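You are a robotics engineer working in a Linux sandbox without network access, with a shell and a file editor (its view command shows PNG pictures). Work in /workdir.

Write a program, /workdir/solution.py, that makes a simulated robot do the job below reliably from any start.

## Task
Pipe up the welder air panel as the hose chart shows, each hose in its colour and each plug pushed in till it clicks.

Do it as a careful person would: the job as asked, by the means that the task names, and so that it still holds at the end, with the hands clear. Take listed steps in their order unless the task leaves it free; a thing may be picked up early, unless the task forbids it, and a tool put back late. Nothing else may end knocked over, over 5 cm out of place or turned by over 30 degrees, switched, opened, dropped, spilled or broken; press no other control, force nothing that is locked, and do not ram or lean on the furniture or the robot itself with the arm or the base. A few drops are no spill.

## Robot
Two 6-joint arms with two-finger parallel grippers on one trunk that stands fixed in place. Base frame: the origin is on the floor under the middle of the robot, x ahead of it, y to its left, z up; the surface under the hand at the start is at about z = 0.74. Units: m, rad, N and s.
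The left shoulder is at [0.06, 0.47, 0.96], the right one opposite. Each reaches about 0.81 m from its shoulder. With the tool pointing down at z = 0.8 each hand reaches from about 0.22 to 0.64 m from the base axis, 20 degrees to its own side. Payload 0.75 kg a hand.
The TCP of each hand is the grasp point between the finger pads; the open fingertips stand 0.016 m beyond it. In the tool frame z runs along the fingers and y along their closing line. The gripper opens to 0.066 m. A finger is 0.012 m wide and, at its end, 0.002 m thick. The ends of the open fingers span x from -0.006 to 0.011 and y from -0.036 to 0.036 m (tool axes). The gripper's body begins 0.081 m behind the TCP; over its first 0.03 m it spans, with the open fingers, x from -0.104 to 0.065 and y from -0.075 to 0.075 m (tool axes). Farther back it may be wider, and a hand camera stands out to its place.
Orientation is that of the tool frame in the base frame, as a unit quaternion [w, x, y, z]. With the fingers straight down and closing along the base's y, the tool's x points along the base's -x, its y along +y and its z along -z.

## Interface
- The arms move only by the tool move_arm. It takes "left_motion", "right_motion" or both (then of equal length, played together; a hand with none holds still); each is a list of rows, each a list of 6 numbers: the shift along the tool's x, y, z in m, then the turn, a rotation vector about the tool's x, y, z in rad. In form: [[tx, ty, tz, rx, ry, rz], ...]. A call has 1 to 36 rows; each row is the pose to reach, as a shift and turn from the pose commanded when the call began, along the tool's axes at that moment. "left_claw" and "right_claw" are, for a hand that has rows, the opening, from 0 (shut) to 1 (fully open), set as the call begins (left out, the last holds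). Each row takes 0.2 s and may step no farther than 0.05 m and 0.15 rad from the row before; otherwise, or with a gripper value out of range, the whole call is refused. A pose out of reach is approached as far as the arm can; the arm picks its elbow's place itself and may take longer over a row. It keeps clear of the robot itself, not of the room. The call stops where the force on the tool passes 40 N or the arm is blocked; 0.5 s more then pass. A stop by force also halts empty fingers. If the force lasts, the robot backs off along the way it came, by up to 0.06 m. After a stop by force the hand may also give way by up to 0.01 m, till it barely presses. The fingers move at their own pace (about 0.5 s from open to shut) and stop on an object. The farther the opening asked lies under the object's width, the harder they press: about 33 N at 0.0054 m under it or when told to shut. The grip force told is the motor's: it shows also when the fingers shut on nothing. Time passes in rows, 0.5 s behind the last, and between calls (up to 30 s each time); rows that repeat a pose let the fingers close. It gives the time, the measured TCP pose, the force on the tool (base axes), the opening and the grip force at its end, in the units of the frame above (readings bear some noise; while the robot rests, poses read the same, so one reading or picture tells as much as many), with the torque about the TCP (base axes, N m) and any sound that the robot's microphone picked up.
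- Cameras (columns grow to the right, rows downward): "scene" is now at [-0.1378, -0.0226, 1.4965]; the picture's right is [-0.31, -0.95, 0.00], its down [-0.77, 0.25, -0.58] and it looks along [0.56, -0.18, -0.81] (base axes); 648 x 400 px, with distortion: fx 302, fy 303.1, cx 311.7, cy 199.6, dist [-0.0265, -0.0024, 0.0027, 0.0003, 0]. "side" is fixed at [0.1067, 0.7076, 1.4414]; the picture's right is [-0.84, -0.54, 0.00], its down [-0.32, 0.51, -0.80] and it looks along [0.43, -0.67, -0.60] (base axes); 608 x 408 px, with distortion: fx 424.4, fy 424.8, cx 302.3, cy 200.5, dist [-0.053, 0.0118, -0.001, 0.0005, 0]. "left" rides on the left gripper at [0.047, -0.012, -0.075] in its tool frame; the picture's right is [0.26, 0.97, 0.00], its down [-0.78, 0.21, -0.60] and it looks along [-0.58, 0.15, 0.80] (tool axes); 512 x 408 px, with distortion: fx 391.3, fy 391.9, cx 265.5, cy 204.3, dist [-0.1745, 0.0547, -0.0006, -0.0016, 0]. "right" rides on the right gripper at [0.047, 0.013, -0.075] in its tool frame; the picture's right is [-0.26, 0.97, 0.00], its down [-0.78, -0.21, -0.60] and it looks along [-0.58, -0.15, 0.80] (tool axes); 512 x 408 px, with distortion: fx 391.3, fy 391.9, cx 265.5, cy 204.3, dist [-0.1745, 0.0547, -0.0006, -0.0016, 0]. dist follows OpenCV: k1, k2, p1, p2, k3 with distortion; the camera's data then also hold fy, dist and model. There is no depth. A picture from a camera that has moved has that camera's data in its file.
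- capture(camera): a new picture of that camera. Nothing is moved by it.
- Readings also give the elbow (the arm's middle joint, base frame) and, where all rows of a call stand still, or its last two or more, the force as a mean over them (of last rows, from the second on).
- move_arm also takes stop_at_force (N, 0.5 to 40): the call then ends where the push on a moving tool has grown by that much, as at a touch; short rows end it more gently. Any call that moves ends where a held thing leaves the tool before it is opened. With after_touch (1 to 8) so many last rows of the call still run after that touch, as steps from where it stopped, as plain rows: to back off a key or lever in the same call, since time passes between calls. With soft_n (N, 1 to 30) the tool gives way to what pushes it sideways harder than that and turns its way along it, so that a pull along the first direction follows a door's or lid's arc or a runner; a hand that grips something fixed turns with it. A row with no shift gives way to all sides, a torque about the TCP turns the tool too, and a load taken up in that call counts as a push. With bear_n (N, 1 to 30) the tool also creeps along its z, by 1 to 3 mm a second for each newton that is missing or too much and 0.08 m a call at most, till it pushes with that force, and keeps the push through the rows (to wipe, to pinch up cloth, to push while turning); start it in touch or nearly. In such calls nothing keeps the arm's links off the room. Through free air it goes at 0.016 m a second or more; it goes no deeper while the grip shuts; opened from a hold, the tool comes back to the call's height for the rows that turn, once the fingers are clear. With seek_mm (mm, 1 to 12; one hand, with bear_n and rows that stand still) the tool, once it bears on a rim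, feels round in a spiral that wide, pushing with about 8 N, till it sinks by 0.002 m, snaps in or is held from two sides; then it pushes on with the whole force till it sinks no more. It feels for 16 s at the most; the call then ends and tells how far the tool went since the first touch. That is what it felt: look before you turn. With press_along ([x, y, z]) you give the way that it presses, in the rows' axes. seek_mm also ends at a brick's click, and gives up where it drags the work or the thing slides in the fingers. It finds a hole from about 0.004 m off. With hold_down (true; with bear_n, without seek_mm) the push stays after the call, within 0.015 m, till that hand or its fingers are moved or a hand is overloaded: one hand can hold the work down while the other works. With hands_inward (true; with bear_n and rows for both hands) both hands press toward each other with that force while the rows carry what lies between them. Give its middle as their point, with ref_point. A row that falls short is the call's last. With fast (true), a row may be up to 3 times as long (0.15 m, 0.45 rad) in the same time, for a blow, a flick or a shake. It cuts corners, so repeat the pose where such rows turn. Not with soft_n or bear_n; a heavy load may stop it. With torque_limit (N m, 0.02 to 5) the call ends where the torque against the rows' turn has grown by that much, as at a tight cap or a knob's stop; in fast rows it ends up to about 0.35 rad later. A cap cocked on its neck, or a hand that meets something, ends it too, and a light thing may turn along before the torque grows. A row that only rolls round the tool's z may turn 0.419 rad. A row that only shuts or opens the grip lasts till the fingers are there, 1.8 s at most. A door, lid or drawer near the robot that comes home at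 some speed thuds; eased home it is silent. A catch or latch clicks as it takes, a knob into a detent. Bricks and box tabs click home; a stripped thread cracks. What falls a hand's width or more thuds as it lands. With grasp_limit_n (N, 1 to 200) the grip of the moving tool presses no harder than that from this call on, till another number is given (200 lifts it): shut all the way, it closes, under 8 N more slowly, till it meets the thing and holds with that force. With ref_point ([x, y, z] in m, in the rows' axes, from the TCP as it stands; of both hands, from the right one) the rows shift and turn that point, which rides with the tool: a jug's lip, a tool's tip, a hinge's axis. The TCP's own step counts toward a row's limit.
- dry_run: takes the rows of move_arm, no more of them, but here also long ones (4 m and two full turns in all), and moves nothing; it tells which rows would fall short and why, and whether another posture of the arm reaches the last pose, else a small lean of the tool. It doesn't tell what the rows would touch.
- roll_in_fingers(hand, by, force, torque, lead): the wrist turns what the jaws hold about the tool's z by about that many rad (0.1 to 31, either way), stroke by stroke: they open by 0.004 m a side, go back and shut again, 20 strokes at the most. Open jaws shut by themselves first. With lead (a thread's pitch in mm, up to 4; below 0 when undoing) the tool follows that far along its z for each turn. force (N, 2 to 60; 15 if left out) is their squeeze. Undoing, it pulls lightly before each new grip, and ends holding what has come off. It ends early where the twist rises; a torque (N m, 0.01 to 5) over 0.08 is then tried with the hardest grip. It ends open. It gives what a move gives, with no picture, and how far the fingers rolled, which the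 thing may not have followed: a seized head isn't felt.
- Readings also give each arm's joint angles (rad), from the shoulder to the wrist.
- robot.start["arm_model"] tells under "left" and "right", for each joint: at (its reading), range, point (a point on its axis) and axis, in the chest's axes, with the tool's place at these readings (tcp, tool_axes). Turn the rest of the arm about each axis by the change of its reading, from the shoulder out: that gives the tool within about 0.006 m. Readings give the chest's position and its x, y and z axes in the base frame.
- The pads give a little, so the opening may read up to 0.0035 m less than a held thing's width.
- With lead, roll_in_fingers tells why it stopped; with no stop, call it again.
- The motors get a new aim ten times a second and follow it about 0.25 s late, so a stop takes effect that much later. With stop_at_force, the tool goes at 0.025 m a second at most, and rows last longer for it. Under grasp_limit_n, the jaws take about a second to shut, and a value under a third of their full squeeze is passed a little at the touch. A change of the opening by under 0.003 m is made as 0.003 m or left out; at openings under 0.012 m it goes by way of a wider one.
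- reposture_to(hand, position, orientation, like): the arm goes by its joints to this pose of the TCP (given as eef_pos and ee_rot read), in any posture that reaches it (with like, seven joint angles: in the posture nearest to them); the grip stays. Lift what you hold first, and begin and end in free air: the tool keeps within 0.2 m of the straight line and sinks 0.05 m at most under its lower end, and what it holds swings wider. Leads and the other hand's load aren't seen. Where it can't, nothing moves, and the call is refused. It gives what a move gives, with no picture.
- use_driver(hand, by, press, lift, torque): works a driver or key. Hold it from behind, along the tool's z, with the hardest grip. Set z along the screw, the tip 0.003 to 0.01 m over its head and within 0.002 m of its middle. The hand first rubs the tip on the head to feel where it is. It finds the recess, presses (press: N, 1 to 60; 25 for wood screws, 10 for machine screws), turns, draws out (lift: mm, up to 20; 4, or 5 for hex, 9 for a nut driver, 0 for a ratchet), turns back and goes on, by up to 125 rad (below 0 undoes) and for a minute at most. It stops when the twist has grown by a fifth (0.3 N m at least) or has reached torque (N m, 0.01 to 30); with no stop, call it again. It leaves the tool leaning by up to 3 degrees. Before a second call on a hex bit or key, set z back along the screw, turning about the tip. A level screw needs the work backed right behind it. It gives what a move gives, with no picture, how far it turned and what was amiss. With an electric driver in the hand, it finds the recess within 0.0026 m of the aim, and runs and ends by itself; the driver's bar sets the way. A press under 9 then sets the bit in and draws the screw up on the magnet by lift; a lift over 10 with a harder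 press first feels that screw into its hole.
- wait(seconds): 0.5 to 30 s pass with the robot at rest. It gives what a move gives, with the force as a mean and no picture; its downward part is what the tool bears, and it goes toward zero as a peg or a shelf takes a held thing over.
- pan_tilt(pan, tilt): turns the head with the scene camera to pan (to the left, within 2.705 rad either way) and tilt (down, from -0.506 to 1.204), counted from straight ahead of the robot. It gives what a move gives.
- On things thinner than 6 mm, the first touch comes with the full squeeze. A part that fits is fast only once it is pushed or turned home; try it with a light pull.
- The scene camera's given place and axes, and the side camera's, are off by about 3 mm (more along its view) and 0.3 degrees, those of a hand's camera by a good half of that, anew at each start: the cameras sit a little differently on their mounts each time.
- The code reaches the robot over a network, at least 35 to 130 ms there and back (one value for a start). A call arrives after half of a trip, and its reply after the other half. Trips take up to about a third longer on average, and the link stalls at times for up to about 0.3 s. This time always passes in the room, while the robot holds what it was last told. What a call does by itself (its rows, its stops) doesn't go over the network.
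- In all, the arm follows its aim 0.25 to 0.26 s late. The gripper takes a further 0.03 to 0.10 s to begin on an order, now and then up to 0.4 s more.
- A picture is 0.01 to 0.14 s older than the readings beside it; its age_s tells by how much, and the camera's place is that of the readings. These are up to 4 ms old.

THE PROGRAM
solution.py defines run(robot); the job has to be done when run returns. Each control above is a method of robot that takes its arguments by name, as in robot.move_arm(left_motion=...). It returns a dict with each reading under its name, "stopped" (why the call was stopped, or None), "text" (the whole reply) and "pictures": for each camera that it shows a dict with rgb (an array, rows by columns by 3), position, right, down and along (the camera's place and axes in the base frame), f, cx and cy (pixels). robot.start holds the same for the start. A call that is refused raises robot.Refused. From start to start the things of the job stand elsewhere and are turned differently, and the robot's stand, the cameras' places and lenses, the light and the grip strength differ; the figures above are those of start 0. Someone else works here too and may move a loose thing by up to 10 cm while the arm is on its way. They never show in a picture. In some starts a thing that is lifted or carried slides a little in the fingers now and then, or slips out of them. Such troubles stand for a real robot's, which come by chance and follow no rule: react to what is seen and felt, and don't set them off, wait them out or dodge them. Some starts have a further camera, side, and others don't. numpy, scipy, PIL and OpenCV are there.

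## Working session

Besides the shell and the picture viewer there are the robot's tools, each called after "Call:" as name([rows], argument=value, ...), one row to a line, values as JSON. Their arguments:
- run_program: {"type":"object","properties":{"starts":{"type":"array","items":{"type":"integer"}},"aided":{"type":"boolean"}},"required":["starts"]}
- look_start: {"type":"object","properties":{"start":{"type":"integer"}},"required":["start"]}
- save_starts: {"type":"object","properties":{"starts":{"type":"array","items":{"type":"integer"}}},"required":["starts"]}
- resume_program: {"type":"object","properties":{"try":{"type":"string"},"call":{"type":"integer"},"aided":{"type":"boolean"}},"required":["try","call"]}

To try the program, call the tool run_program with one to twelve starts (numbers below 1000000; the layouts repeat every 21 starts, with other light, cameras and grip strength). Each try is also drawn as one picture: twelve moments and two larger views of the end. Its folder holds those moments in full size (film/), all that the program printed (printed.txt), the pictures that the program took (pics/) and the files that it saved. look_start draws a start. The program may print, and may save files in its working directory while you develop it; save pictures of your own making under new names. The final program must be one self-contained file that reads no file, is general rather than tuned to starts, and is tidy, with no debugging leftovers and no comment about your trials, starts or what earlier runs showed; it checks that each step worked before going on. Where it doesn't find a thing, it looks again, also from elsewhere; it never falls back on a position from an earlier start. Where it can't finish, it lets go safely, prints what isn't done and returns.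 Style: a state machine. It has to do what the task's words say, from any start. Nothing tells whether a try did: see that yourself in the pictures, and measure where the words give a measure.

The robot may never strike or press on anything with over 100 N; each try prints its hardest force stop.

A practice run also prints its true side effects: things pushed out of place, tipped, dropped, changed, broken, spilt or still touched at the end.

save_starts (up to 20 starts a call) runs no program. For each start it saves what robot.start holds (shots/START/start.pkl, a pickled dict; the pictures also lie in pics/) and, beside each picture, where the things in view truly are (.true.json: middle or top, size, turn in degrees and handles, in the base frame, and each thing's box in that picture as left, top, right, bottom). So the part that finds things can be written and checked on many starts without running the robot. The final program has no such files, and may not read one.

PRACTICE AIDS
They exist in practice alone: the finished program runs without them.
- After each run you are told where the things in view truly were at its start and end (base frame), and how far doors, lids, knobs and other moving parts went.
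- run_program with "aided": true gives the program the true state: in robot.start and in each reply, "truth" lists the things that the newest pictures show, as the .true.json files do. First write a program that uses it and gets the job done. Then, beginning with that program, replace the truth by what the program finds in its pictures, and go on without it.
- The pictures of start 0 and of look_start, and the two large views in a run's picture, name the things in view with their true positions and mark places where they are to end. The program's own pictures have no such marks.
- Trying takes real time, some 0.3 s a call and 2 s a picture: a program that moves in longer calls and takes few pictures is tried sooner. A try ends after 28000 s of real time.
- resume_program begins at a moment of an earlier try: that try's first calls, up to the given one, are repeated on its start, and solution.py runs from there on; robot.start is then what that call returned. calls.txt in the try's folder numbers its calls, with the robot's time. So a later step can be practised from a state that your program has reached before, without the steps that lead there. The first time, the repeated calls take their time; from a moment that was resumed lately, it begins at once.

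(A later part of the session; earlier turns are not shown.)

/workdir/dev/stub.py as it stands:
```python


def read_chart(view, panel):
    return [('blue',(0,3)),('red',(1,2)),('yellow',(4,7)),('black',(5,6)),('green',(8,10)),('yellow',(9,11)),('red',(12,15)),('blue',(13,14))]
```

```bash
cd /workdir && ls -la . src dev && cat build.sh && cat dev/tail.py && cat dev/tr.py
```

```text
.:
total 116
drwxr-xr-x  9 agent agent  4096 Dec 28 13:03 .
drwxr-xr-x 22 root  root   4096 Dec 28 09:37 ..
-rwxr-xr-x  1 agent agent   554 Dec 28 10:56 build.sh
drwxr-xr-x  2 agent agent  4096 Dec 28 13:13 dev
drwxr-xr-x  2 agent agent  4096 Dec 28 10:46 pics
drwxr-xr-x 23 agent agent  4096 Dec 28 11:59 runs
drwxr-xr-x 22 agent agent  4096 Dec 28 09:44 shots
-rw-r--r--  1 agent agent 75732 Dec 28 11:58 solution.py
drwxr-xr-x  2 agent agent  4096 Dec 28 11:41 src
drwxr-xr-x  2 agent agent  4096 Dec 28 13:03 src_008
drwxr-xr-x  3 agent agent  4096 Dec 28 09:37 start0

dev:
total 56008
drwxr-xr-x 2 agent agent     4096 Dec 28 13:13 .
drwxr-xr-x 9 agent agent     4096 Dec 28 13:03 ..
-rw-r--r-- 1 agent agent      729 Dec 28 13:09 _alt.py
-rw-r--r-- 1 agent agent    81558 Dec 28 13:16 _core.py
-rw-r--r-- 1 agent agent      897 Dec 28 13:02 b1.py
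-rw-r--r-- 1 agent agent     2045 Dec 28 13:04 b2.py
-rw-r--r-- 1 agent agent      541 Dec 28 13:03 b3.py
-rw-r--r-- 1 agent agent     2043 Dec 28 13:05 b4.py
-rw-r--r-- 1 agent agent      969 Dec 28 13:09 b5.py
-rw-r--r-- 1 agent agent      726 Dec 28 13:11 b6.py
-rw-r--r-- 1 agent agent     1126 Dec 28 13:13 b7.py
-rw-r--r-- 1 agent agent 17828783 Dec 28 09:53 ba0.pkl
-rw-r--r-- 1 agent agent 17820569 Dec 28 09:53 ba1.pkl
-rw-r--r-- 1 agent agent 17186790 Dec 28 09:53 ba5.pkl
-rw-r--r-- 1 agent agent      533 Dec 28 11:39 c0.py
-rw-r--r-- 1 agent agent      900 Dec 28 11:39 c1.py
-rw-r--r-- 1 agent agent      921 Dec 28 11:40 c2.py
-rw-r--r-- 1 agent agent      486 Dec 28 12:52 cr.py
-rw-r--r-- 1 agent agent     1831 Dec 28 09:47 e1.py
-rw-r--r-- 1 agent agent     5544 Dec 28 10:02 e2.py
-rw-r--r-- 1 agent agent     1586 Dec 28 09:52 g1.py
-rw-r--r-- 1 agent agent     4311 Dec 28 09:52 g2.py
-rw-r--r-- 1 agent agent     2826 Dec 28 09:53 g3.py
-rw-r--r-- 1 agent agent     2251 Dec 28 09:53 g4.py
-rw-r--r-- 1 agent agent     1166 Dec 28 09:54 g5.py
-rw-r--r-- 1 agent agent     1944 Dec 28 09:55 g6.py
-rw-r--r-- 1 agent agent      968 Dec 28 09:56 g7.py
-rw-r--r-- 1 agent agent     2487 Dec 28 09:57 g8.py
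-rw-r--r-- 1 agent agent     1037 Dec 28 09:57 g9.py
-rw-r--r-- 1 agent agent     1908 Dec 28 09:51 geo.py
-rw-r--r-- 1 agent agent     2012 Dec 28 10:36 k1.py
-rw-r--r-- 1 agent agent      513 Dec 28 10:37 k2.py
-rw-r--r-- 1 agent agent      831 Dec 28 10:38 k3.py
-rw-r--r-- 1 agent agent     2407 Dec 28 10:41 k4.py
-rw-r--r-- 1 agent agent     2656 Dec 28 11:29 k5.py
-rw-r--r-- 1 agent agent     1163 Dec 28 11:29 k6.py
-rw-r--r-- 1 agent agent      721 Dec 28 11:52 k7.py
-rw-r--r-- 1 agent agent      993 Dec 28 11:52 k8.py
-rw-r--r-- 1 agent agent     1296 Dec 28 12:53 k9.py
-rw-r--r-- 1 agent agent      646 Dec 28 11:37 lay.py
-rw-r--r-- 1 agent agent     3686 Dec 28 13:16 lib.py
-rw-r--r-- 1 agent agent  2874575 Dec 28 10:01 m1.png
-rw-r--r-- 1 agent agent  1291241 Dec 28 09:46 m2.png
-rw-r--r-- 1 agent agent      677 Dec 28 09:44 mont.py
-rw-r--r-- 1 agent agent     1282 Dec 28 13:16 o1.py
-rw-r--r-- 1 agent agent     1234 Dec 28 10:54 p1.py
-rw-r--r-- 1 agent agent      730 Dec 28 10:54 p2.py
-rw-r--r-- 1 agent agent      465 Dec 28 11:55 p3.py
-rw-r--r-- 1 agent agent     1186 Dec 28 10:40 replay.py
-rw-r--r-- 1 agent agent      540 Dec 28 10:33 show.py
-rw-r--r-- 1 agent agent      174 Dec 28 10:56 stub.py
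-rw-r--r-- 1 agent agent      887 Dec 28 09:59 t1.py
-rw-r--r-- 1 agent agent     1343 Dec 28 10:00 t2.py
-rw-r--r-- 1 agent agent     5564 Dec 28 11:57 tail.py
-rw-r--r-- 1 agent agent     2026 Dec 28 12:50 tr.py
-rw-r--r-- 1 agent agent       96 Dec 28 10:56 x1.py
-rw-r--r-- 1 agent agent     1838 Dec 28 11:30 x2.py
-rw-r--r-- 1 agent agent     1149 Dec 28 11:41 x3.py
-rw-r--r-- 1 agent agent      385 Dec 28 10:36 z1.py
-rw-r--r-- 1 agent agent      427 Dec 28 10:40 z2.py
-rw-r--r-- 1 agent agent     1059 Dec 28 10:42 z3.py
-rw-r--r-- 1 agent agent      409 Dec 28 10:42 z4.py
-rw-r--r-- 1 agent agent     1018 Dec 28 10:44 z5.py
-rw-r--r-- 1 agent agent     1096 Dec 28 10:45 z6.py
-rw-r--r-- 1 agent agent     1033 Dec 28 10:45 z7.py
-rw-r--r-- 1 agent agent     1552 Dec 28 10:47 z8.py
-rw-r--r-- 1 agent agent      784 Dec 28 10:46 z9.py

src:
total 100
drwxr-xr-x 2 agent agent  4096 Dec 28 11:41 .
drwxr-xr-x 9 agent agent  4096 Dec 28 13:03 ..
-rw-r--r-- 1 agent agent  9703 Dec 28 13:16 a_base.py
-rw-r--r-- 1 agent agent  5254 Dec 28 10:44 b_panel.py
-rw-r--r-- 1 agent agent 14605 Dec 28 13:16 b_plug.py
-rw-r--r-- 1 agent agent  2733 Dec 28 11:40 b_sheet.py
-rw-r--r-- 1 agent agent 15299 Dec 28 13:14 c_arm.py
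-rw-r--r-- 1 agent agent 13552 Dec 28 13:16 d_plan.py
-rw-r--r-- 1 agent agent 20412 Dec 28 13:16 e_job.py
#!/bin/bash
# usage: build.sh LIMIT [extra files]   (dev build)   |   build.sh final
cd /workdir
if [ "$1" = final ]; then cat src/[a-z]_*.py > solution.py; exit; fi
L=$1; shift
python - "$L" "$@" <<'P'
import sys,glob
s=''.join(open(f).read() for f in sorted(glob.glob('src/[a-z]_*.py')))
if 'def read_chart' not in s: s+=open('dev/stub.py').read()
s+=open('dev/tail.py').read().replace('LIMIT_PLACEHOLDER',sys.argv[1]).replace('EXTRA_PLACEHOLDER',''.join(open(f).read() for f in sys.argv[2:]))
open('solution.py','w').write(s); compile(s,'s','exec')
P


# ---- development recorder ----
import pickle as _pk, time as _tm, traceback as _tb
_inner_run = run
_LIMIT = LIMIT_PLACEHOLDER
_REC = None
def _n(v, k=1000, d=1): return '[' + ' '.join('%.*f' % (d, k * x) for x in np.ravel(v)) + ']'
def _show(p): return '%s %s yaw %.0f pitch %.0f s %.2f' % (p.colour, _n(p.seam), np.degrees(np.arctan2(p.axis[1], p.axis[0])), np.degrees(np.arcsin(p.axis[2])), p.score)
class _Rec:
    def __init__(s, robot):
        s._r = robot; s.start = robot.start; s.Refused = robot.Refused; s.log = []; s.clock = 0; s.views = {}; s.truth = []; s.job = None; s.f = None
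        s._add('start', {}, robot.start)
    def _add(s, name, kw, r):
        d = {k: v for k, v in r.items() if k != 'pictures'}
        d['pictures'] = {c: {k: (v if k != 'rgb' else cv2.imencode('.png', v)[1].tobytes()) for k, v in p.items()} for c, p in r.get('pictures', {}).items()}
        s.log.append((name, kw, d)); s.clock = r.get('clock', s.clock)
        if name == 'capture': s.truth = [t for t in r.get('truth', []) if 'plug' in t['name']]
    def __getattr__(s, name):
        f = getattr(s._r, name)
        def g(**kw):
            r = f(**kw); s._add(name, kw, r)
            ex = [l for l in r['text'].split(chr(10)) if not l.startswith(('clock', 'left_', 'right_', 'chest', 'head', 'taken', 'stops so far')) and 'allow a turn' not in l]
            if ex or name != 'move_arm' and kw.get('camera') not in HANDS: print('    #%d' % (len(s.log) - 1), name, kw.get('camera', ''), ' | '.join(ex))
            return r
        return g
def _true(p):
    T = [t for t in _REC.truth if np.linalg.norm(np.array(t['centre']) - p.seam) < 0.02]
    if not T: return ''
    t = min(T, key=lambda t: np.linalg.norm(np.array(t['centre']) - p.seam)); a = heading(np.radians(t['yaw'] + 90), np.radians(90 - t['tilt']))
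    return ' TRUE d%s yaw %.0f pitch %.0f' % (_n(p.seam - np.array(t['centre']) + 0.001 * a), (t['yaw'] + 270) % 360 - 180, 90 - t['tilt'])
def _wrap(cls, name, after=None, before=None):
    f = getattr(cls, name)
    def g(self, *a, **k):
        if before:
            r = before(self, *a, **k)
            if r is not None: return r
        r = f(self, *a, **k)
        if after: after(self, r, *a, **k)
        return r
    setattr(cls, name, g)
def _state(name):
    def b(j):
        _REC.job = j
        if name == 'choose' and (sum(e.seated for e in j.ends) >= _LIMIT or _REC.clock > 45 * _LIMIT + 60): return State.FINISH
        p = j.plan
        print('%s %s t=%.0f #%d' % (name.upper(), '%s%d' % (j.end.colour, j.end.port) if name != 'choose' and j.end else '', _REC.clock, len(_REC.log) - 1), ('%s b%d tilt %.2f roll %.2f skew %.1f open %.0f cost %.1f at %s%s' % (p.arm.hand[0], p.branch, p.tilt, p.roll, p.skew, p.opening * 1000, p.cost, _loc(j.end.plug), '' if j.end.partner.seated else ' land %s' % _loc(j.route.landing))) if name == 'grasp' else 'roll %.2f' % j.roll if name == 'align' else '')
    _wrap(Job, name, before=b)
def _loc(p): return '%s/%.0f/%.0f s%.2f' % (_n(_REC.job.panel.local(p.seam) + [0, 0, PORT_HEIGHT], d=0), np.degrees(np.arctan2(p.axis[1], p.axis[0])), np.degrees(np.arcsin(p.axis[2])), p.score)
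for _s in State:
    if _s is not State.DONE: _state(_s.name.lower())
def _moved(a, r, goals, **k):
    g = goals[-1]
    print('    move', a.hand[0], _n(g[:3, 3], d=0), 'err', _n((a.tool - g)[:3, 3]), 'F', _n(a.force, 1, 0), 'gap %.1f' % (a.gap * 1000), 'q', _n(a.joints, 1, 2))
_wrap(Arm, 'move', _moved)
def _gave(a, r, force, point): _REC.f = np.linalg.norm(force)
_wrap(Arm, 'give', _gave)
def _slid(a, r, goal, lead):
    print('    push tip', _n(_REC.job.tip_error()), 'F', _n(a.force, 1), 'gap %.1f' % (a.gap * 1000), 'f %s' % ('%.0f' % _REC.f if _REC.f is not None else '-')); _REC.f = None
_wrap(Arm, 'slide', _slid)
def _looked(a, v, hidden=()):
    j = _REC.job; i = len(_REC.log) - 1
    _REC.views[i] = dict(frame=v.frame, tool=v.tool, gap=a.gap, hand=a.hand, panel=a.calibration.state[:4].copy(), state=a.calibration.state.copy(), held=a.held and (a.held.colour, a.held.seam, a.held.axis, a.held.score), seated=[(e.colour, e.port) for e in j.ends if e.seated], end=j.end and (j.end.colour, j.end.port))
    print('  #%d look rings %s' % (i, [int(r) for r in v.rings]), '' if a.held is None else 'held %s pitch %.1f yaw %.1f s %.2f tip %s%s' % (_n(a.held.at(GRIP_STATION) - GRIP), np.degrees(np.arctan2(a.held.axis[2], -a.held.axis[0]) - j.plan.tilt), np.degrees(a.held.axis[1]), a.held.score, _n(j.tip_error()), _true(a.held.moved(v.tool))))
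_wrap(Arm, 'look', _looked)
def _noted(j, shown, view, colours=None):
    for e in shown: print('      %s%d' % ('*' if e is j.end else ' ', e.port), e.colour, _loc(e.plug), _true(e.plug))
_wrap(Job, 'note', _noted)
_wrap(Arm, 'grip', lambda a, r, o: print('    grip gap %.1f' % (a.gap * 1000), 'force', _REC.log[-1][2].get(a.hand + '_gripper_force')))
EXTRA_PLACEHOLDER
def run(robot):
    import sys
    global _REC
    _REC = rec = _Rec(robot); t = _tm.time(); out = sys.stdout; sys.stdout = open('trace.txt', 'w'); np.set_printoptions(suppress=True, linewidth=200); err = ''
    try:
        _inner_run(rec)
        rec.capture(camera='scene')
    except Exception:
        print(_tb.format_exc()); err = _tb.format_exc()[-300:]
    finally:
        _pk.dump(rec.log, open('log.pkl', 'wb')); _pk.dump(rec.views, open('views.pkl', 'wb')); sys.stdout.close(); sys.stdout = out
        print('seated', sum(e.seated for e in rec.job.ends), 'setbacks', sum(e.setbacks for e in rec.job.ends), 'clock %.0f real %.0f' % (rec.clock, _tm.time() - t), err)
import sys,re
# compact trace: tr.py RUN [from_t to_t] ; env V=1 for push details
import os
V=int(os.environ.get('V',0))
run=sys.argv[1]; lo,hi=(float(sys.argv[2]),float(sys.argv[3])) if len(sys.argv)>3 else (0,1e9)
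t=0; out=['']; push=[]; last=''; heard=''
def flush():
    global push,heard
    if not push: return
    if V: out.append('   '+' '.join('%s(%s,%s)f%s/%d'%p for p in push)+heard)
    else:
        g=[p for p in push if p[3]=='-']; q=[p for p in push if p[3]!='-']
        if q: out[-1]+=' {%s,%s>%s f%s/%d%s}'%(*(g[-1][1:3] if g else '??'),q[-1][0],q[-1][3],max(p[4] for p in q),heard)
    push=[]; heard=''
for l in open('/workdir/runs/%s/trace.txt'%run):
    l=l.rstrip(); m=re.search(r' t=(\d+) #',l)
    if m: t=int(m.group(1))
    if not lo<=t<=hi: continue
    s=l.strip()
    if s.startswith('push tip'):
        m=re.match(r'push tip \[(\S+) (\S+) (\S+)\] F \[(\S+) .* f (\S+)',s); push.append((m.group(1),m.group(2),m.group(3),m.group(5),-float(m.group(4)))); continue
    if 'move_arm' in s and push: heard+=(' '+s.split('heard:')[1].split('|')[0].strip()[:12] if 'heard' in s else '')+(' STOP' if 'stopped' in s else ''); continue
    if s.startswith(('RELEASE','ALIGN','RECOVER','PULL')) or re.match(r'[a-z_]+, ',s): flush()
    if s.startswith('GRASP'): out.append(s[6:170].replace('tilt ','').replace('roll ','r').replace('skew ','k').replace('open ','o').replace('cost ','c'))
    elif s.startswith(('SET_DOWN','Traceback','File','INSPECT','Not done: no','NOTE')): out.append(' '+s[:140])
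    elif re.match(r'[a-z_]+, ',s): out.append(' !t=%d #%s '%(t,last)+s[:120].replace('plug for port ','#'))
    elif s.startswith('grip gap') and 'force 0.' not in s: out[-1]+=' g'+s.split()[2]
    elif s.startswith('#') and 'look' in s:
        last=s.split()[0][1:]
        if 'held' in s and V: out.append('   '+s.replace('look rings ','')[:150])
    elif s.startswith('*') and V: out.append('   '+s[:130])
    elif 'move_arm' in s: out[-1]+=' <'+s.replace('move_arm','')[:90]+'>'
print('\n'.join(out))
```

```bash
cd /workdir && cat src/a_base.py src/c_arm.py
```

```text
"""Pipes up the welder air panel as its hose chart shows.

The head camera finds the panel and reads the chart. The hand cameras find the plugs, and the
blue rings of the ports serve to calibrate each arm's joint readings while it works.
"""
import contextlib
import enum
import functools
import itertools
import typing

import cv2
import numpy as np
from scipy import ndimage
from scipy.linalg import block_diag
from scipy.optimize import linear_sum_assignment
from scipy.spatial.distance import cdist
from scipy.spatial.transform import Rotation

MM = 0.001
AHEAD, LEFT, UP = np.eye(3)
HANDS = ("left", "right")
COLOURS = ("red", "blue", "yellow", "green", "black")

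# The bench and the panel's make: ports per block from left to right, and their spacing.
TABLE_Z = 0.74
BLOCKS = (2, 3, 1, 4, 1, 3, 2)
PORT_PITCH, BLOCK_PITCH, PORT_HEIGHT = 42 * MM, 54 * MM, 50 * MM
RING_RADIUS, RING_INSIDE = 10.5 * MM, 6.05 * MM
PANEL_TOP = 0.14

# A plug, along its axis from the seam between the coloured sleeve and the steel barrel.
PLUG_RADIUS = 8 * MM
BOOT_END, SLEEVE_END, BARREL_END, TIP = -26 * MM, -18 * MM, 12 * MM, 28 * MM
REST_Z, SEATED_DEPTH = TABLE_Z + PLUG_RADIUS, TIP - BARREL_END

# The hull of one finger in tool axes, with y counted outward from its pad.
FINGER = MM * np.array([[7, 0, 17], [7, 1.5, 17], [-3, 0, 16.5], [-22, 5, -50], [-22, 30, -50],
                        [20, 30, -50], [15, 3, -50]])
FULL_OPENING = 66 * MM

# How many setbacks it takes until a plug is given up.
PATIENCE = 12


class Trouble(Exception):
    """A step did not work out."""


# ---------------------------------------------------------------- geometry

def unit(v):
    return v / np.maximum(np.linalg.norm(v, axis=-1, keepdims=True), 1e-12)


def turn(vector):
    return cv2.Rodrigues(np.array(vector, float))[0]


def turn_vector(matrix):
    return Rotation.from_matrix(matrix).as_rotvec()


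def pose(rotation=np.eye(3), position=(0, 0, 0)):
    result = np.eye(4)
    result[:3, :3], result[:3, 3] = rotation, position
    return result


def place(frame, points):
    return np.asarray(points, float) @ frame[:3, :3].T + frame[:3, 3]


def shifted(frame, shift):
    return pose(frame[:3, :3], frame[:3, 3] + shift)


def between(first, second, share):
    spin = turn_vector(first[:3, :3].T @ second[:3, :3])
    return pose(first[:3, :3] @ turn(spin * share), first[:3, 3] + share * (second - first)[:3, 3])


def heading(yaw, pitch=0.0):
    yaw, pitch = np.broadcast_arrays(yaw, pitch)
    return np.stack([np.cos(yaw) * np.cos(pitch), np.sin(yaw) * np.cos(pitch), np.sin(pitch)], -1)


def upright(axis):
    """The axes (forward, left, up) of a thing that points along axis."""
    left = unit(np.cross(UP, axis))
    return np.column_stack([axis, left, np.cross(axis, left)])


def sample(image, pixels):
    """Bilinear samples of an image at pixels of any shape (..., 2)."""
    flat = pixels.reshape(-1, 2).astype(np.float32)
    count = len(flat)
    grid = np.resize(flat, (count // 512 + 1, 512, 2))
    values = cv2.remap(image, grid, None, cv2.INTER_LINEAR, borderMode=cv2.BORDER_REPLICATE)
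    return values.reshape((-1,) + image.shape[2:])[:count].reshape(pixels.shape[:-1] + image.shape[2:])


class Plug:
    """Where a plug is: its seam and the way that it points."""

    def __init__(self, colour, seam, axis, score=0.0):
        self.colour, self.seam, self.axis, self.score = colour, np.array(seam), unit(np.array(axis)), score

    def at(self, along):
        return self.seam + along * self.axis

    def axes(self):
        """Its axes (forward, left, up), with left as near to y as can be."""
        up = unit(np.cross(self.axis, [0, 1, 0]))
        return np.column_stack([self.axis, np.cross(up, self.axis), up])

    def moved(self, frame):
        return Plug(self.colour, place(frame, self.seam), frame[:3, :3] @ self.axis, self.score)

    def hulls(self):
        """Corners of three convex bodies that make it up: the nipple, the body and the boot."""
        angles = np.arange(8) * np.pi / 4
        circle = np.column_stack([np.cos(angles), np.sin(angles)]) @ upright(self.axis)[:, 1:].T
        parts = ((BARREL_END, TIP, 3.5 * MM), (SLEEVE_END, BARREL_END, 8.5 * MM), (-45 * MM, SLEEVE_END, 5 * MM))
        return [np.vstack([self.at(first) + radius * circle, self.at(last) + radius * circle])
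                for first, last, radius in parts]


class Panel:
    """The row of ports; its frame has x into the ports, y to the left and z up."""

    STEPS = [step for size in BLOCKS for step in [BLOCK_PITCH] + [PORT_PITCH] * (size - 1)]
    SIDEWAYS = np.cumsum(STEPS).mean() - np.cumsum(STEPS)

    def __init__(self, x, y, yaw, z):
        self.frame = pose(turn(UP * yaw), (x, y, z))
        self.inward, self.left = self.frame[:3, 0], self.frame[:3, 1]
        self.middle = self.frame[:3, 3]
        self.ports = self.middle + self.SIDEWAYS[:, None] * self.left

    def local(self, points):
        return (points - self.middle) @ self.frame[:3, :3]

    def depth(self, plug, port):
        """How deep the plug's tip is in this port; below 0 if it is anywhere else."""
        depth, *beside = self.local(plug.at(TIP)) - self.local(self.ports[port])
        return depth if np.hypot(*beside) < 5 * MM else -np.inf

    def seated(self, colour, port):
        """The plug as it sits when it is home in this port."""
        return Plug(colour, self.ports[port] - BARREL_END * self.inward, self.inward)


# ---------------------------------------------------------------- pictures

class View:
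    """A picture, its camera, and per colour a map of how much each pixel has it."""

    def __init__(self, picture):
        self.rgb = np.asarray(picture["rgb"], np.float32) / 255
        self.smooth = cv2.GaussianBlur(self.rgb, (0, 0), 0.6)
        axes = np.column_stack([picture["right"], picture["down"], picture["along"]])
        self.frame = pose(Rotation.from_matrix(axes).as_matrix(), picture["position"])
        self.focal = np.array([picture["f"], picture.get("fy", picture["f"])], float)
        self.centre = np.array([picture["cx"], picture["cy"]], float)
        self.lens = np.array(picture.get("dist", np.zeros(5)), float)
        self.size = np.array(self.rgb.shape[1::-1])
        self.open = np.ones(self.rgb.shape[:2], np.float32)
        self.open[[0, 1, -2, -1]] = self.open[:, [0, 1, -2, -1]] = 0
        self.maps = {}

    @property
    def eye(self):
        return self.frame[:3, 3]

    def distort(self, x, y):
        k1, k2, p1, p2, k3 = self.lens
        r2 = np.minimum(x * x + y * y, 2.0)
        scale = 1 + r2 * (k1 + r2 * (k2 + r2 * k3))
        return (x * scale + 2 * p1 * x * y + p2 * (r2 + 2 * x * x),
                y * scale + p1 * (r2 + 2 * y * y) + 2 * p2 * x * y)

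    def project(self, points, frame=None):
        frame = self.frame if frame is None else frame
        seen = (points - frame[:3, 3]) @ frame[:3, :3]
        depth = np.maximum(seen[..., 2], 1e-3)
        x, y = np.clip(seen[..., 0] / depth, -3, 3), np.clip(seen[..., 1] / depth, -3, 3)
        return np.stack(self.distort(x, y), -1) * self.focal + self.centre

    def rays(self, pixels):
        wanted = (np.asarray(pixels, float) - self.centre) / self.focal
        ideal = wanted.copy()
        for _ in range(8):
            ideal += wanted - np.stack(self.distort(ideal[..., 0], ideal[..., 1]), -1)
        return unit(np.concatenate([ideal, np.ones_like(ideal[..., :1])], -1)) @ self.frame[:3, :3].T

    def on_plane(self, pixels, point, normal):
        rays = self.rays(pixels)
        return self.eye + rays * (((point - self.eye) @ normal) / (rays @ normal))[..., None]

    def visible(self, pixels):
        return sample(self.open, pixels) > 0.99

    def hide(self, points, margin):
        """Blanks out the convex body with these corners, grown by margin pixels."""
        pairs = np.array(list(itertools.combinations(points, 2)))
        edges = pairs[:, :1] + np.linspace(0, 1, 9)[:, None] * (pairs[:, 1:] - pairs[:, :1])
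        hull = cv2.convexHull(self.project(edges.reshape(-1, 3)).astype(np.int32))
        cv2.fillConvexPoly(self.open, hull, 0)
        cv2.polylines(self.open, [hull], True, 0, 2 * margin + 1)

    def colour(self, name):
        """From 0 to 1, how surely each pixel has this hose colour."""
        if name not in self.maps:
            self.maps[name] = np.clip(self.blackness() if name == "black" else self.tint(name), 0, 1).astype(np.float32)
        return self.maps[name]

    def tint(self, name):
        red, green, blue = np.moveaxis(self.smooth, -1, 0)
        lead, low, high = {"red": (red - np.maximum(green, blue), 0.22, 0.52),
                           "blue": (blue - np.maximum(red, green), 0.12, 0.38),
                           "green": (green - np.maximum(red, blue), 0.08, 0.32),
                           "yellow": (np.minimum(red, green) - blue, 0.22, 0.43)}[name]
        return (lead / (self.smooth.max(-1) + 0.03) - low) / (high - low)

    def blackness(self):
        """Dark and grey, unlike a shadow, which has the bench's hue; thin highlights are smoothed over."""
        level = self.smooth.mean(-1)
        hue = self.smooth / (level[..., None] + 0.03)
        hue -= hue.mean(-1, keepdims=True)
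        grey = np.median(hue[level < np.percentile(level, 12)], axis=0)
        tinge = np.linalg.norm(cv2.GaussianBlur(hue, (0, 0), 1.0) - grey, axis=-1)
        width = 1 + 2 * int(1.5 * MM * self.focal[0] / max(self.eye[2] - TABLE_Z, 0.1))
        level = cv2.morphologyEx(level, cv2.MORPH_OPEN, cv2.getStructuringElement(cv2.MORPH_ELLIPSE, (width, width)))
        return (1 - level / np.percentile(level, 88) - 2 * np.maximum(tinge - 0.03, 0)) / 0.9


# ---------------------------------------------------------------- the arms

class Chain:
    """The kinematics of one arm: swing, lift and elbow, then a wrist of twist, bend and spin."""

    USED = [0, 1, 3, 4, 5, 6]

    def __init__(self, model, chest, side):
        points = np.vstack([model["point"], model["tcp"]])[[1, 3, 5, 7]] + chest
        self.signs = np.array([-side, 1, 1, -side, 1, -side])
        self.low, self.high = np.array(model["range"])[self.USED].T
        self.shoulder = points[0]
        self.upper, self.fore, self.hand = np.linalg.norm(np.diff(points, axis=0), axis=1)
        upper = (points[1] - points[0]) @ turn(UP * self.signs[0] * model["at"][0])
        self.crank = np.arctan2(upper[0], upper[2]) - model["at"][1]

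    def forward(self, joints):
        swing, lift, elbow, twist, bend, spin = joints * self.signs
        base = turn(UP * swing)
        upper, fore = base @ turn(LEFT * (lift + self.crank)), base @ turn(LEFT * (lift + elbow))
        axes = fore @ turn(UP * twist) @ turn(LEFT * bend) @ turn(UP * spin)
        return pose(axes, self.shoulder + self.upper * upper[:, 2] + self.fore * fore[:, 2] + self.hand * axes[:, 2])

    def inverse(self, tool, branch):
        """The joint angles for a tool pose with the wrist bent to this side (1 or -1), or None."""
        wrist = tool[:3, 3] - self.hand * tool[:3, 2] - self.shoulder
        span = np.linalg.norm(wrist)
        if not 0.05 < span < self.upper + self.fore:
            return None
        swing, slope = np.arctan2(wrist[1], wrist[0]), np.arccos(wrist[2] / span)
        excess = (self.upper ** 2 - self.fore ** 2) / span
        lift = slope - np.arccos((span + excess) / (2 * self.upper)) - self.crank
        pitch = slope + np.arccos((span - excess) / (2 * self.fore))
        rest = (turn(UP * swing) @ turn(LEFT * pitch)).T @ tool[:3, :3]
        twist = np.arctan2(branch * rest[1, 2], branch * rest[0, 2])
        spin = np.arctan2(branch * rest[2, 1], -branch * rest[2, 0])
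        bend = branch * np.arccos(np.clip(rest[2, 2], -1, 1))
        return self.signs * [swing, lift, pitch - lift, twist, bend, spin]


class Calibration:
    """A Kalman filter over the panel's place and, per arm, its joints' errors and its camera's seat.

    A joint's error is a lasting zero and a play that changes as the arm moves.
    """

    PANEL = np.array([8 * MM, 7 * MM, 0.012, 0.5 * MM])
    ZEROS = np.array([0.025, 0.01, 0.01, 0.05, 0.04, 0.05])
    PLAY = np.array([0.0015, 0.0015, 0.0015, 0.003, 0.003, 0.003])
    SEAT = np.array([2 * MM] * 3 + [0.003] * 3)

    def __init__(self, panel):
        self.state = np.concatenate([panel, np.zeros(36)])
        self.spread = np.diag(np.concatenate([self.PANEL] + [self.ZEROS, self.PLAY, self.SEAT] * 2) ** 2)
        self.postures = dict.fromkeys(HANDS, np.zeros(6))

    @property
    def panel(self):
        return Panel(*self.state[:4])

    @staticmethod
    def slots(arm):
        return np.append(np.arange(4), 4 + 18 * HANDS.index(arm.hand) + np.arange(18))

    def errors(self, arm):
        return self.state[self.slots(arm)[4:16]].reshape(2, 6).sum(0)

    def frames(self, arm, values=None):
        """The true poses of the arm's tool and camera."""
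        values = self.state[self.slots(arm)] if values is None else values
        tool = arm.chain.forward(arm.joints + values[4:10] + values[10:16])
        return tool, tool @ pose(turn(values[19:22]), values[16:19]) @ arm.mount

    def fade(self, arm):
        """Forgets the play as far as the arm has moved since its last picture."""
        kept = 0.95 * np.exp(-np.linalg.norm(arm.joints - self.postures[arm.hand]) / 0.5)
        play = self.slots(arm)[10:16]
        self.postures[arm.hand] = arm.joints
        self.state[play] *= kept
        self.spread[play] *= kept
        self.spread[:, play] *= kept
        self.spread[play, play] += (1 - kept ** 2) * self.PLAY ** 2

    def learn(self, arm, view):
        """Learns from the rings in a hand picture; gives the ports whose rings it has used."""
        slots = self.slots(arm)
        prior, spread = self.state[slots], self.spread[np.ix_(slots, slots)]

        def expected(values):
            ports, camera = Panel(*values[:4]).ports, self.frames(arm, values)[1]
            distances = np.linalg.norm(ports - camera[:3, 3], axis=1)
            return np.column_stack([view.project(ports, camera), np.log(distances)]).ravel()

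        def fit(rings):
            rows = np.concatenate([3 * port + np.arange(3) for port in rings])
            readings = np.concatenate([ring[0] for ring in rings.values()])
            noise, values = block_diag(*[ring[1] for ring in rings.values()]), prior
            for _ in range(3):
                slopes = jacobian(expected, values)[rows]
                surprise = readings - expected(values)[rows] + slopes @ (values - prior)
                weight = np.linalg.inv(slopes @ spread @ slopes.T + noise)
                values = prior + spread @ slopes.T @ weight @ surprise
            return surprise @ weight @ surprise, slopes, weight, surprise

        panel = self.panel
        seen = [(spot[0], measure_ring(view, panel, place(panel.frame, np.append(0, spot))))
                for spot in spot_rings(view, panel)]
        seen = [(across, ring) for across, ring in seen if ring is not None]
        namings = set()
        for shift in np.arange(-0.05, 0.051, 0.004):
            misses = np.abs(np.array([across + shift for across, _ in seen])[:, None] - Panel.SIDEWAYS)
            namings.add(tuple((k, row.argmin()) for k, row in enumerate(misses) if row.min() < 0.012))
        fits = []
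        for naming in namings - {()}:
            rings = {port: seen[k][1] for k, port in naming}
            cost, *rest = fit(rings)
            if cost < 25 + 8 * len(rings):
                fits.append((cost - 20 * len(rings), rings, rest))
        if not fits:
            return []
        _, rings, (slopes, weight, surprise) = min(fits, key=lambda entry: entry[0])
        gain = self.spread[:, slots] @ slopes.T @ weight
        self.state = self.state + gain @ surprise
        self.spread = self.spread - gain @ slopes @ self.spread[slots]
        return sorted(rings)


class Arm:
    """One arm: what it reads, where it truly is, what it holds, and moves in true poses."""

    # How far each joint gives way to a torque, in rad per N m.
    GIVE = np.array([4.7, 3.6, 2.5, 16, 4.5, 30]) * 1e-3

    def __init__(self, robot, hand):
        self.robot, self.hand = robot, hand
        self.side = 1 if hand == "left" else -1
        self.chain = Chain(robot.start["arm_model"][hand], robot.start["chest position"], self.side)
        self.calibration = self.held = None
        self.learnt_lag = np.zeros((2, 6))
        self.take(robot.start)
        self.aim, self.astray = self.read, True
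        self.mount = np.linalg.inv(self.read) @ View(robot.start["pictures"][hand]).frame

    def take(self, reply):
        w, x, y, z = reply[self.hand + "_ee_rot"]
        self.branch = 1 if reply[self.hand + "_joint angles"][5] > 0 else -1
        self.read = pose(Rotation.from_quat([x, y, z, w]).as_matrix(), reply[self.hand + "_eef_pos"])
        self.gap = reply[self.hand + "_finger_gap"]
        self.force = np.array(reply[self.hand + "_ft_force"])

    @property
    def joints(self):
        return self.chain.inverse(self.read, self.branch)

    @property
    def errors(self):
        return np.zeros(6) if self.calibration is None else self.calibration.errors(self)

    @property
    def tool(self):
        return self.chain.forward(self.joints + self.errors)

    def lags(self, joints):
        """How far friction and weight make each joint trail its aim when it rises and when it falls."""
        lever = self.chain.upper * np.sin(joints[1] + self.chain.crank)
        return self.learnt_lag + 1e-3 * np.array([[4, 1 - 25 * lever, 0.5, 2, 5, 1.5],
                                                  [-4, -24 - 95 * lever, -11.5, -2, -4, -1.5]])

    def give(self, force, point):
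        """How far each joint gives way when this point of the tool presses with this force."""
        return self.GIVE * (force @ jacobian(lambda joints: place(self.chain.forward(joints), point), self.joints + self.errors))

    def solve(self, goal, branch):
        """The joint readings at which the tool is truly at goal, or None if the arm works badly there."""
        joints = self.chain.inverse(goal, branch)
        if joints is None:
            return None
        joints = joints - self.errors
        inside = np.all((joints > self.chain.low + 0.04) & (joints < self.chain.high - 0.04))
        return joints if inside and joints[2] > 0.6 and branch * joints[4] > 0.2 and abs(joints[3]) < 2.5 else None

    def resting(self, joints):
        """The pose to command so that the arm comes to rest at these joint readings."""
        return self.chain.forward(joints + self.lags(joints).mean(0))

    def jump(self, joints):
        """Goes to a posture by the joints, after which the commanded pose is known exactly."""
        if joints is None:
            raise Trouble("the pose is out of reach")
        aim = self.resting(joints)
        x, y, z, w = Rotation.from_matrix(aim[:3, :3]).as_quat().tolist()
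        self.take(self.robot.reposture_to(hand=self.hand, position=aim[:3, 3].tolist(), orientation=[w, x, y, z],
                                          like=np.insert(joints, 2, 0).tolist()))
        self.aim, self.astray = aim, False

    def send(self, aims, opening=None):
        """Commands read poses, one a row."""
        steps = [np.linalg.inv(self.aim) @ aim for aim in aims]
        order = {self.hand + "_motion": [np.append(step[:3, 3], turn_vector(step[:3, :3])).tolist() for step in steps]}
        if opening is not None:
            order[self.hand + "_claw"] = float(np.clip(opening / FULL_OPENING, 0, 1))
        reply = self.robot.move_arm(**order)
        self.take(reply)
        self.aim = aims[-1]
        if "now the measured one" in reply["text"]:
            self.aim, self.astray = self.resting(self.joints), True
        return reply

    @property
    def lead(self):
        """How far each joint's aim is ahead of it now."""
        return self.chain.inverse(self.aim, self.branch) - self.joints

    def slide(self, goal, lead, pulse=False):
        """One short step to a true pose with this lead, which is exact while no joint turns back.

        A pulse stays there for a moment only and takes the step back.
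        """
        joints = self.chain.inverse(goal, self.branch)
        if joints is None:
            raise Trouble("the pose is out of reach")
        aim = self.chain.forward(joints - self.errors + lead)
        aims = [between(self.aim, aim, share) for share in shares(self.aim, aim, 0.04, 0.12)]
        return self.send(aims + [aim, aim] + aims[::-1] + [self.aim] if pulse else aims)

    def grip(self, opening):
        self.send([self.aim] * 2, opening)

    def path(self, goals, step):
        """Joint angles along straight lines through true poses; bad stretches are bridged by the joints."""
        stations, tool = [self.joints], self.tool
        for goal in goals:
            for share in shares(tool, goal, step, 0.12):
                joints = self.solve(between(tool, goal, share), self.branch)
                if joints is not None:
                    count = int(np.abs(joints - stations[-1]).max() / 0.2) + 1
                    stations += list(np.linspace(stations[-1], joints, count + 1)[1:])
            tool = goal
        if joints is None:
            raise Trouble("the pose is out of reach")
        return stations

    def move(self, goals, step=0.04, opening=None, rest=0):
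        """Moves the tool through true poses, leading each joint by its lag."""
        stations = self.path(goals, step)
        way, aims = np.zeros(6), [self.aim]
        for before, joints in zip(stations, stations[1:]):
            way = np.where(np.abs(joints - before) > 7e-4, np.sign(joints - before), way)
            rising, falling = self.lags(joints)
            aim = self.chain.forward(joints + (rising * (1 + way) + falling * (1 - way)) / 2)
            aims += [between(aims[-1], aim, share) for share in shares(aims[-1], aim, 0.048, 0.145)]
        aims = aims[1:] + aims[-1:] * rest
        for first in range(0, len(aims), 36):
            reply = self.send(aims[first:first + 36], opening)
            if reply["stopped"]:
                break
        return reply

    def travel(self, goals, **options):
        """A move through free air, which has to arrive."""
        reply = self.move(goals, **options)
        if reply["stopped"]:
            raise Trouble("the move was stopped: " + str(reply["stopped"]))
        if np.linalg.norm((self.tool - goals[-1])[:3, 3]) > 0.02:
            self.astray = True
            raise Trouble("the hand did not arrive")

    def settle(self, goal, point, tolerance):
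        """Corrects until this point of the tool is at its goal, learning what the joints' lags are.

        Where the fingers stand on something, they only ease off.
        """
        for _ in range(3):
            if self.force[2] > 14:
                self.move([shifted(goal, ((self.tool - goal)[2, 3] + 0.3 * MM) * UP)], rest=1)
                return
            if np.linalg.norm(place(self.tool, point) - place(goal, point)) < tolerance:
                return
            start, wanted = self.joints, self.solve(goal, self.branch)
            self.travel([goal], rest=1)
            miss = np.clip(wanted - self.joints, -0.004, 0.004) * (self.force[2] < 9)
            for row, sign in enumerate((1, -1)):
                self.learnt_lag[row] += np.where(sign * (wanted - start) > 7e-4, 0.6 * miss, 0)
            self.learnt_lag = np.clip(self.learnt_lag, -0.008, 0.008)

    def look(self, hidden=()):
        """A picture from the hand's camera, placed where it truly is, with these plugs blanked out.

        It also measures how the held plug lies between the fingers.
        """
        view = View(self.robot.capture(camera=self.hand)["pictures"][self.hand])
        self.read = view.frame @ np.linalg.inv(self.mount)
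        self.calibration.fade(self)
        view.tool, view.frame = self.calibration.frames(self)
        for side in (-1, 1):
            view.hide(place(view.tool, (FINGER + [0, self.gap / 2, 0]) * [1, side, 1]), 4)
        held = [] if self.held is None else [fit_held(view, self.held).moved(view.tool)]
        for plug in held + list(hidden):
            for corners in plug.hulls():
                view.hide(corners, 1)
        before = view.frame
        view.rings = self.calibration.learn(self, view)
        view.tool, view.frame = self.calibration.frames(self)
        for plug in held:
            self.held = plug.moved(np.linalg.inv(view.tool) @ view.frame @ np.linalg.inv(before))
        return view


def shares(first, second, step, angle):
    """Equal parts of the way between two poses, none longer than step or turning more than angle."""
    spin = np.linalg.norm(turn_vector(first[:3, :3].T @ second[:3, :3]))
    count = int(np.ceil(max(np.linalg.norm((second - first)[:3, 3]) / step, spin / angle, 1e-6)))
    return np.arange(1, count + 1) / count
```

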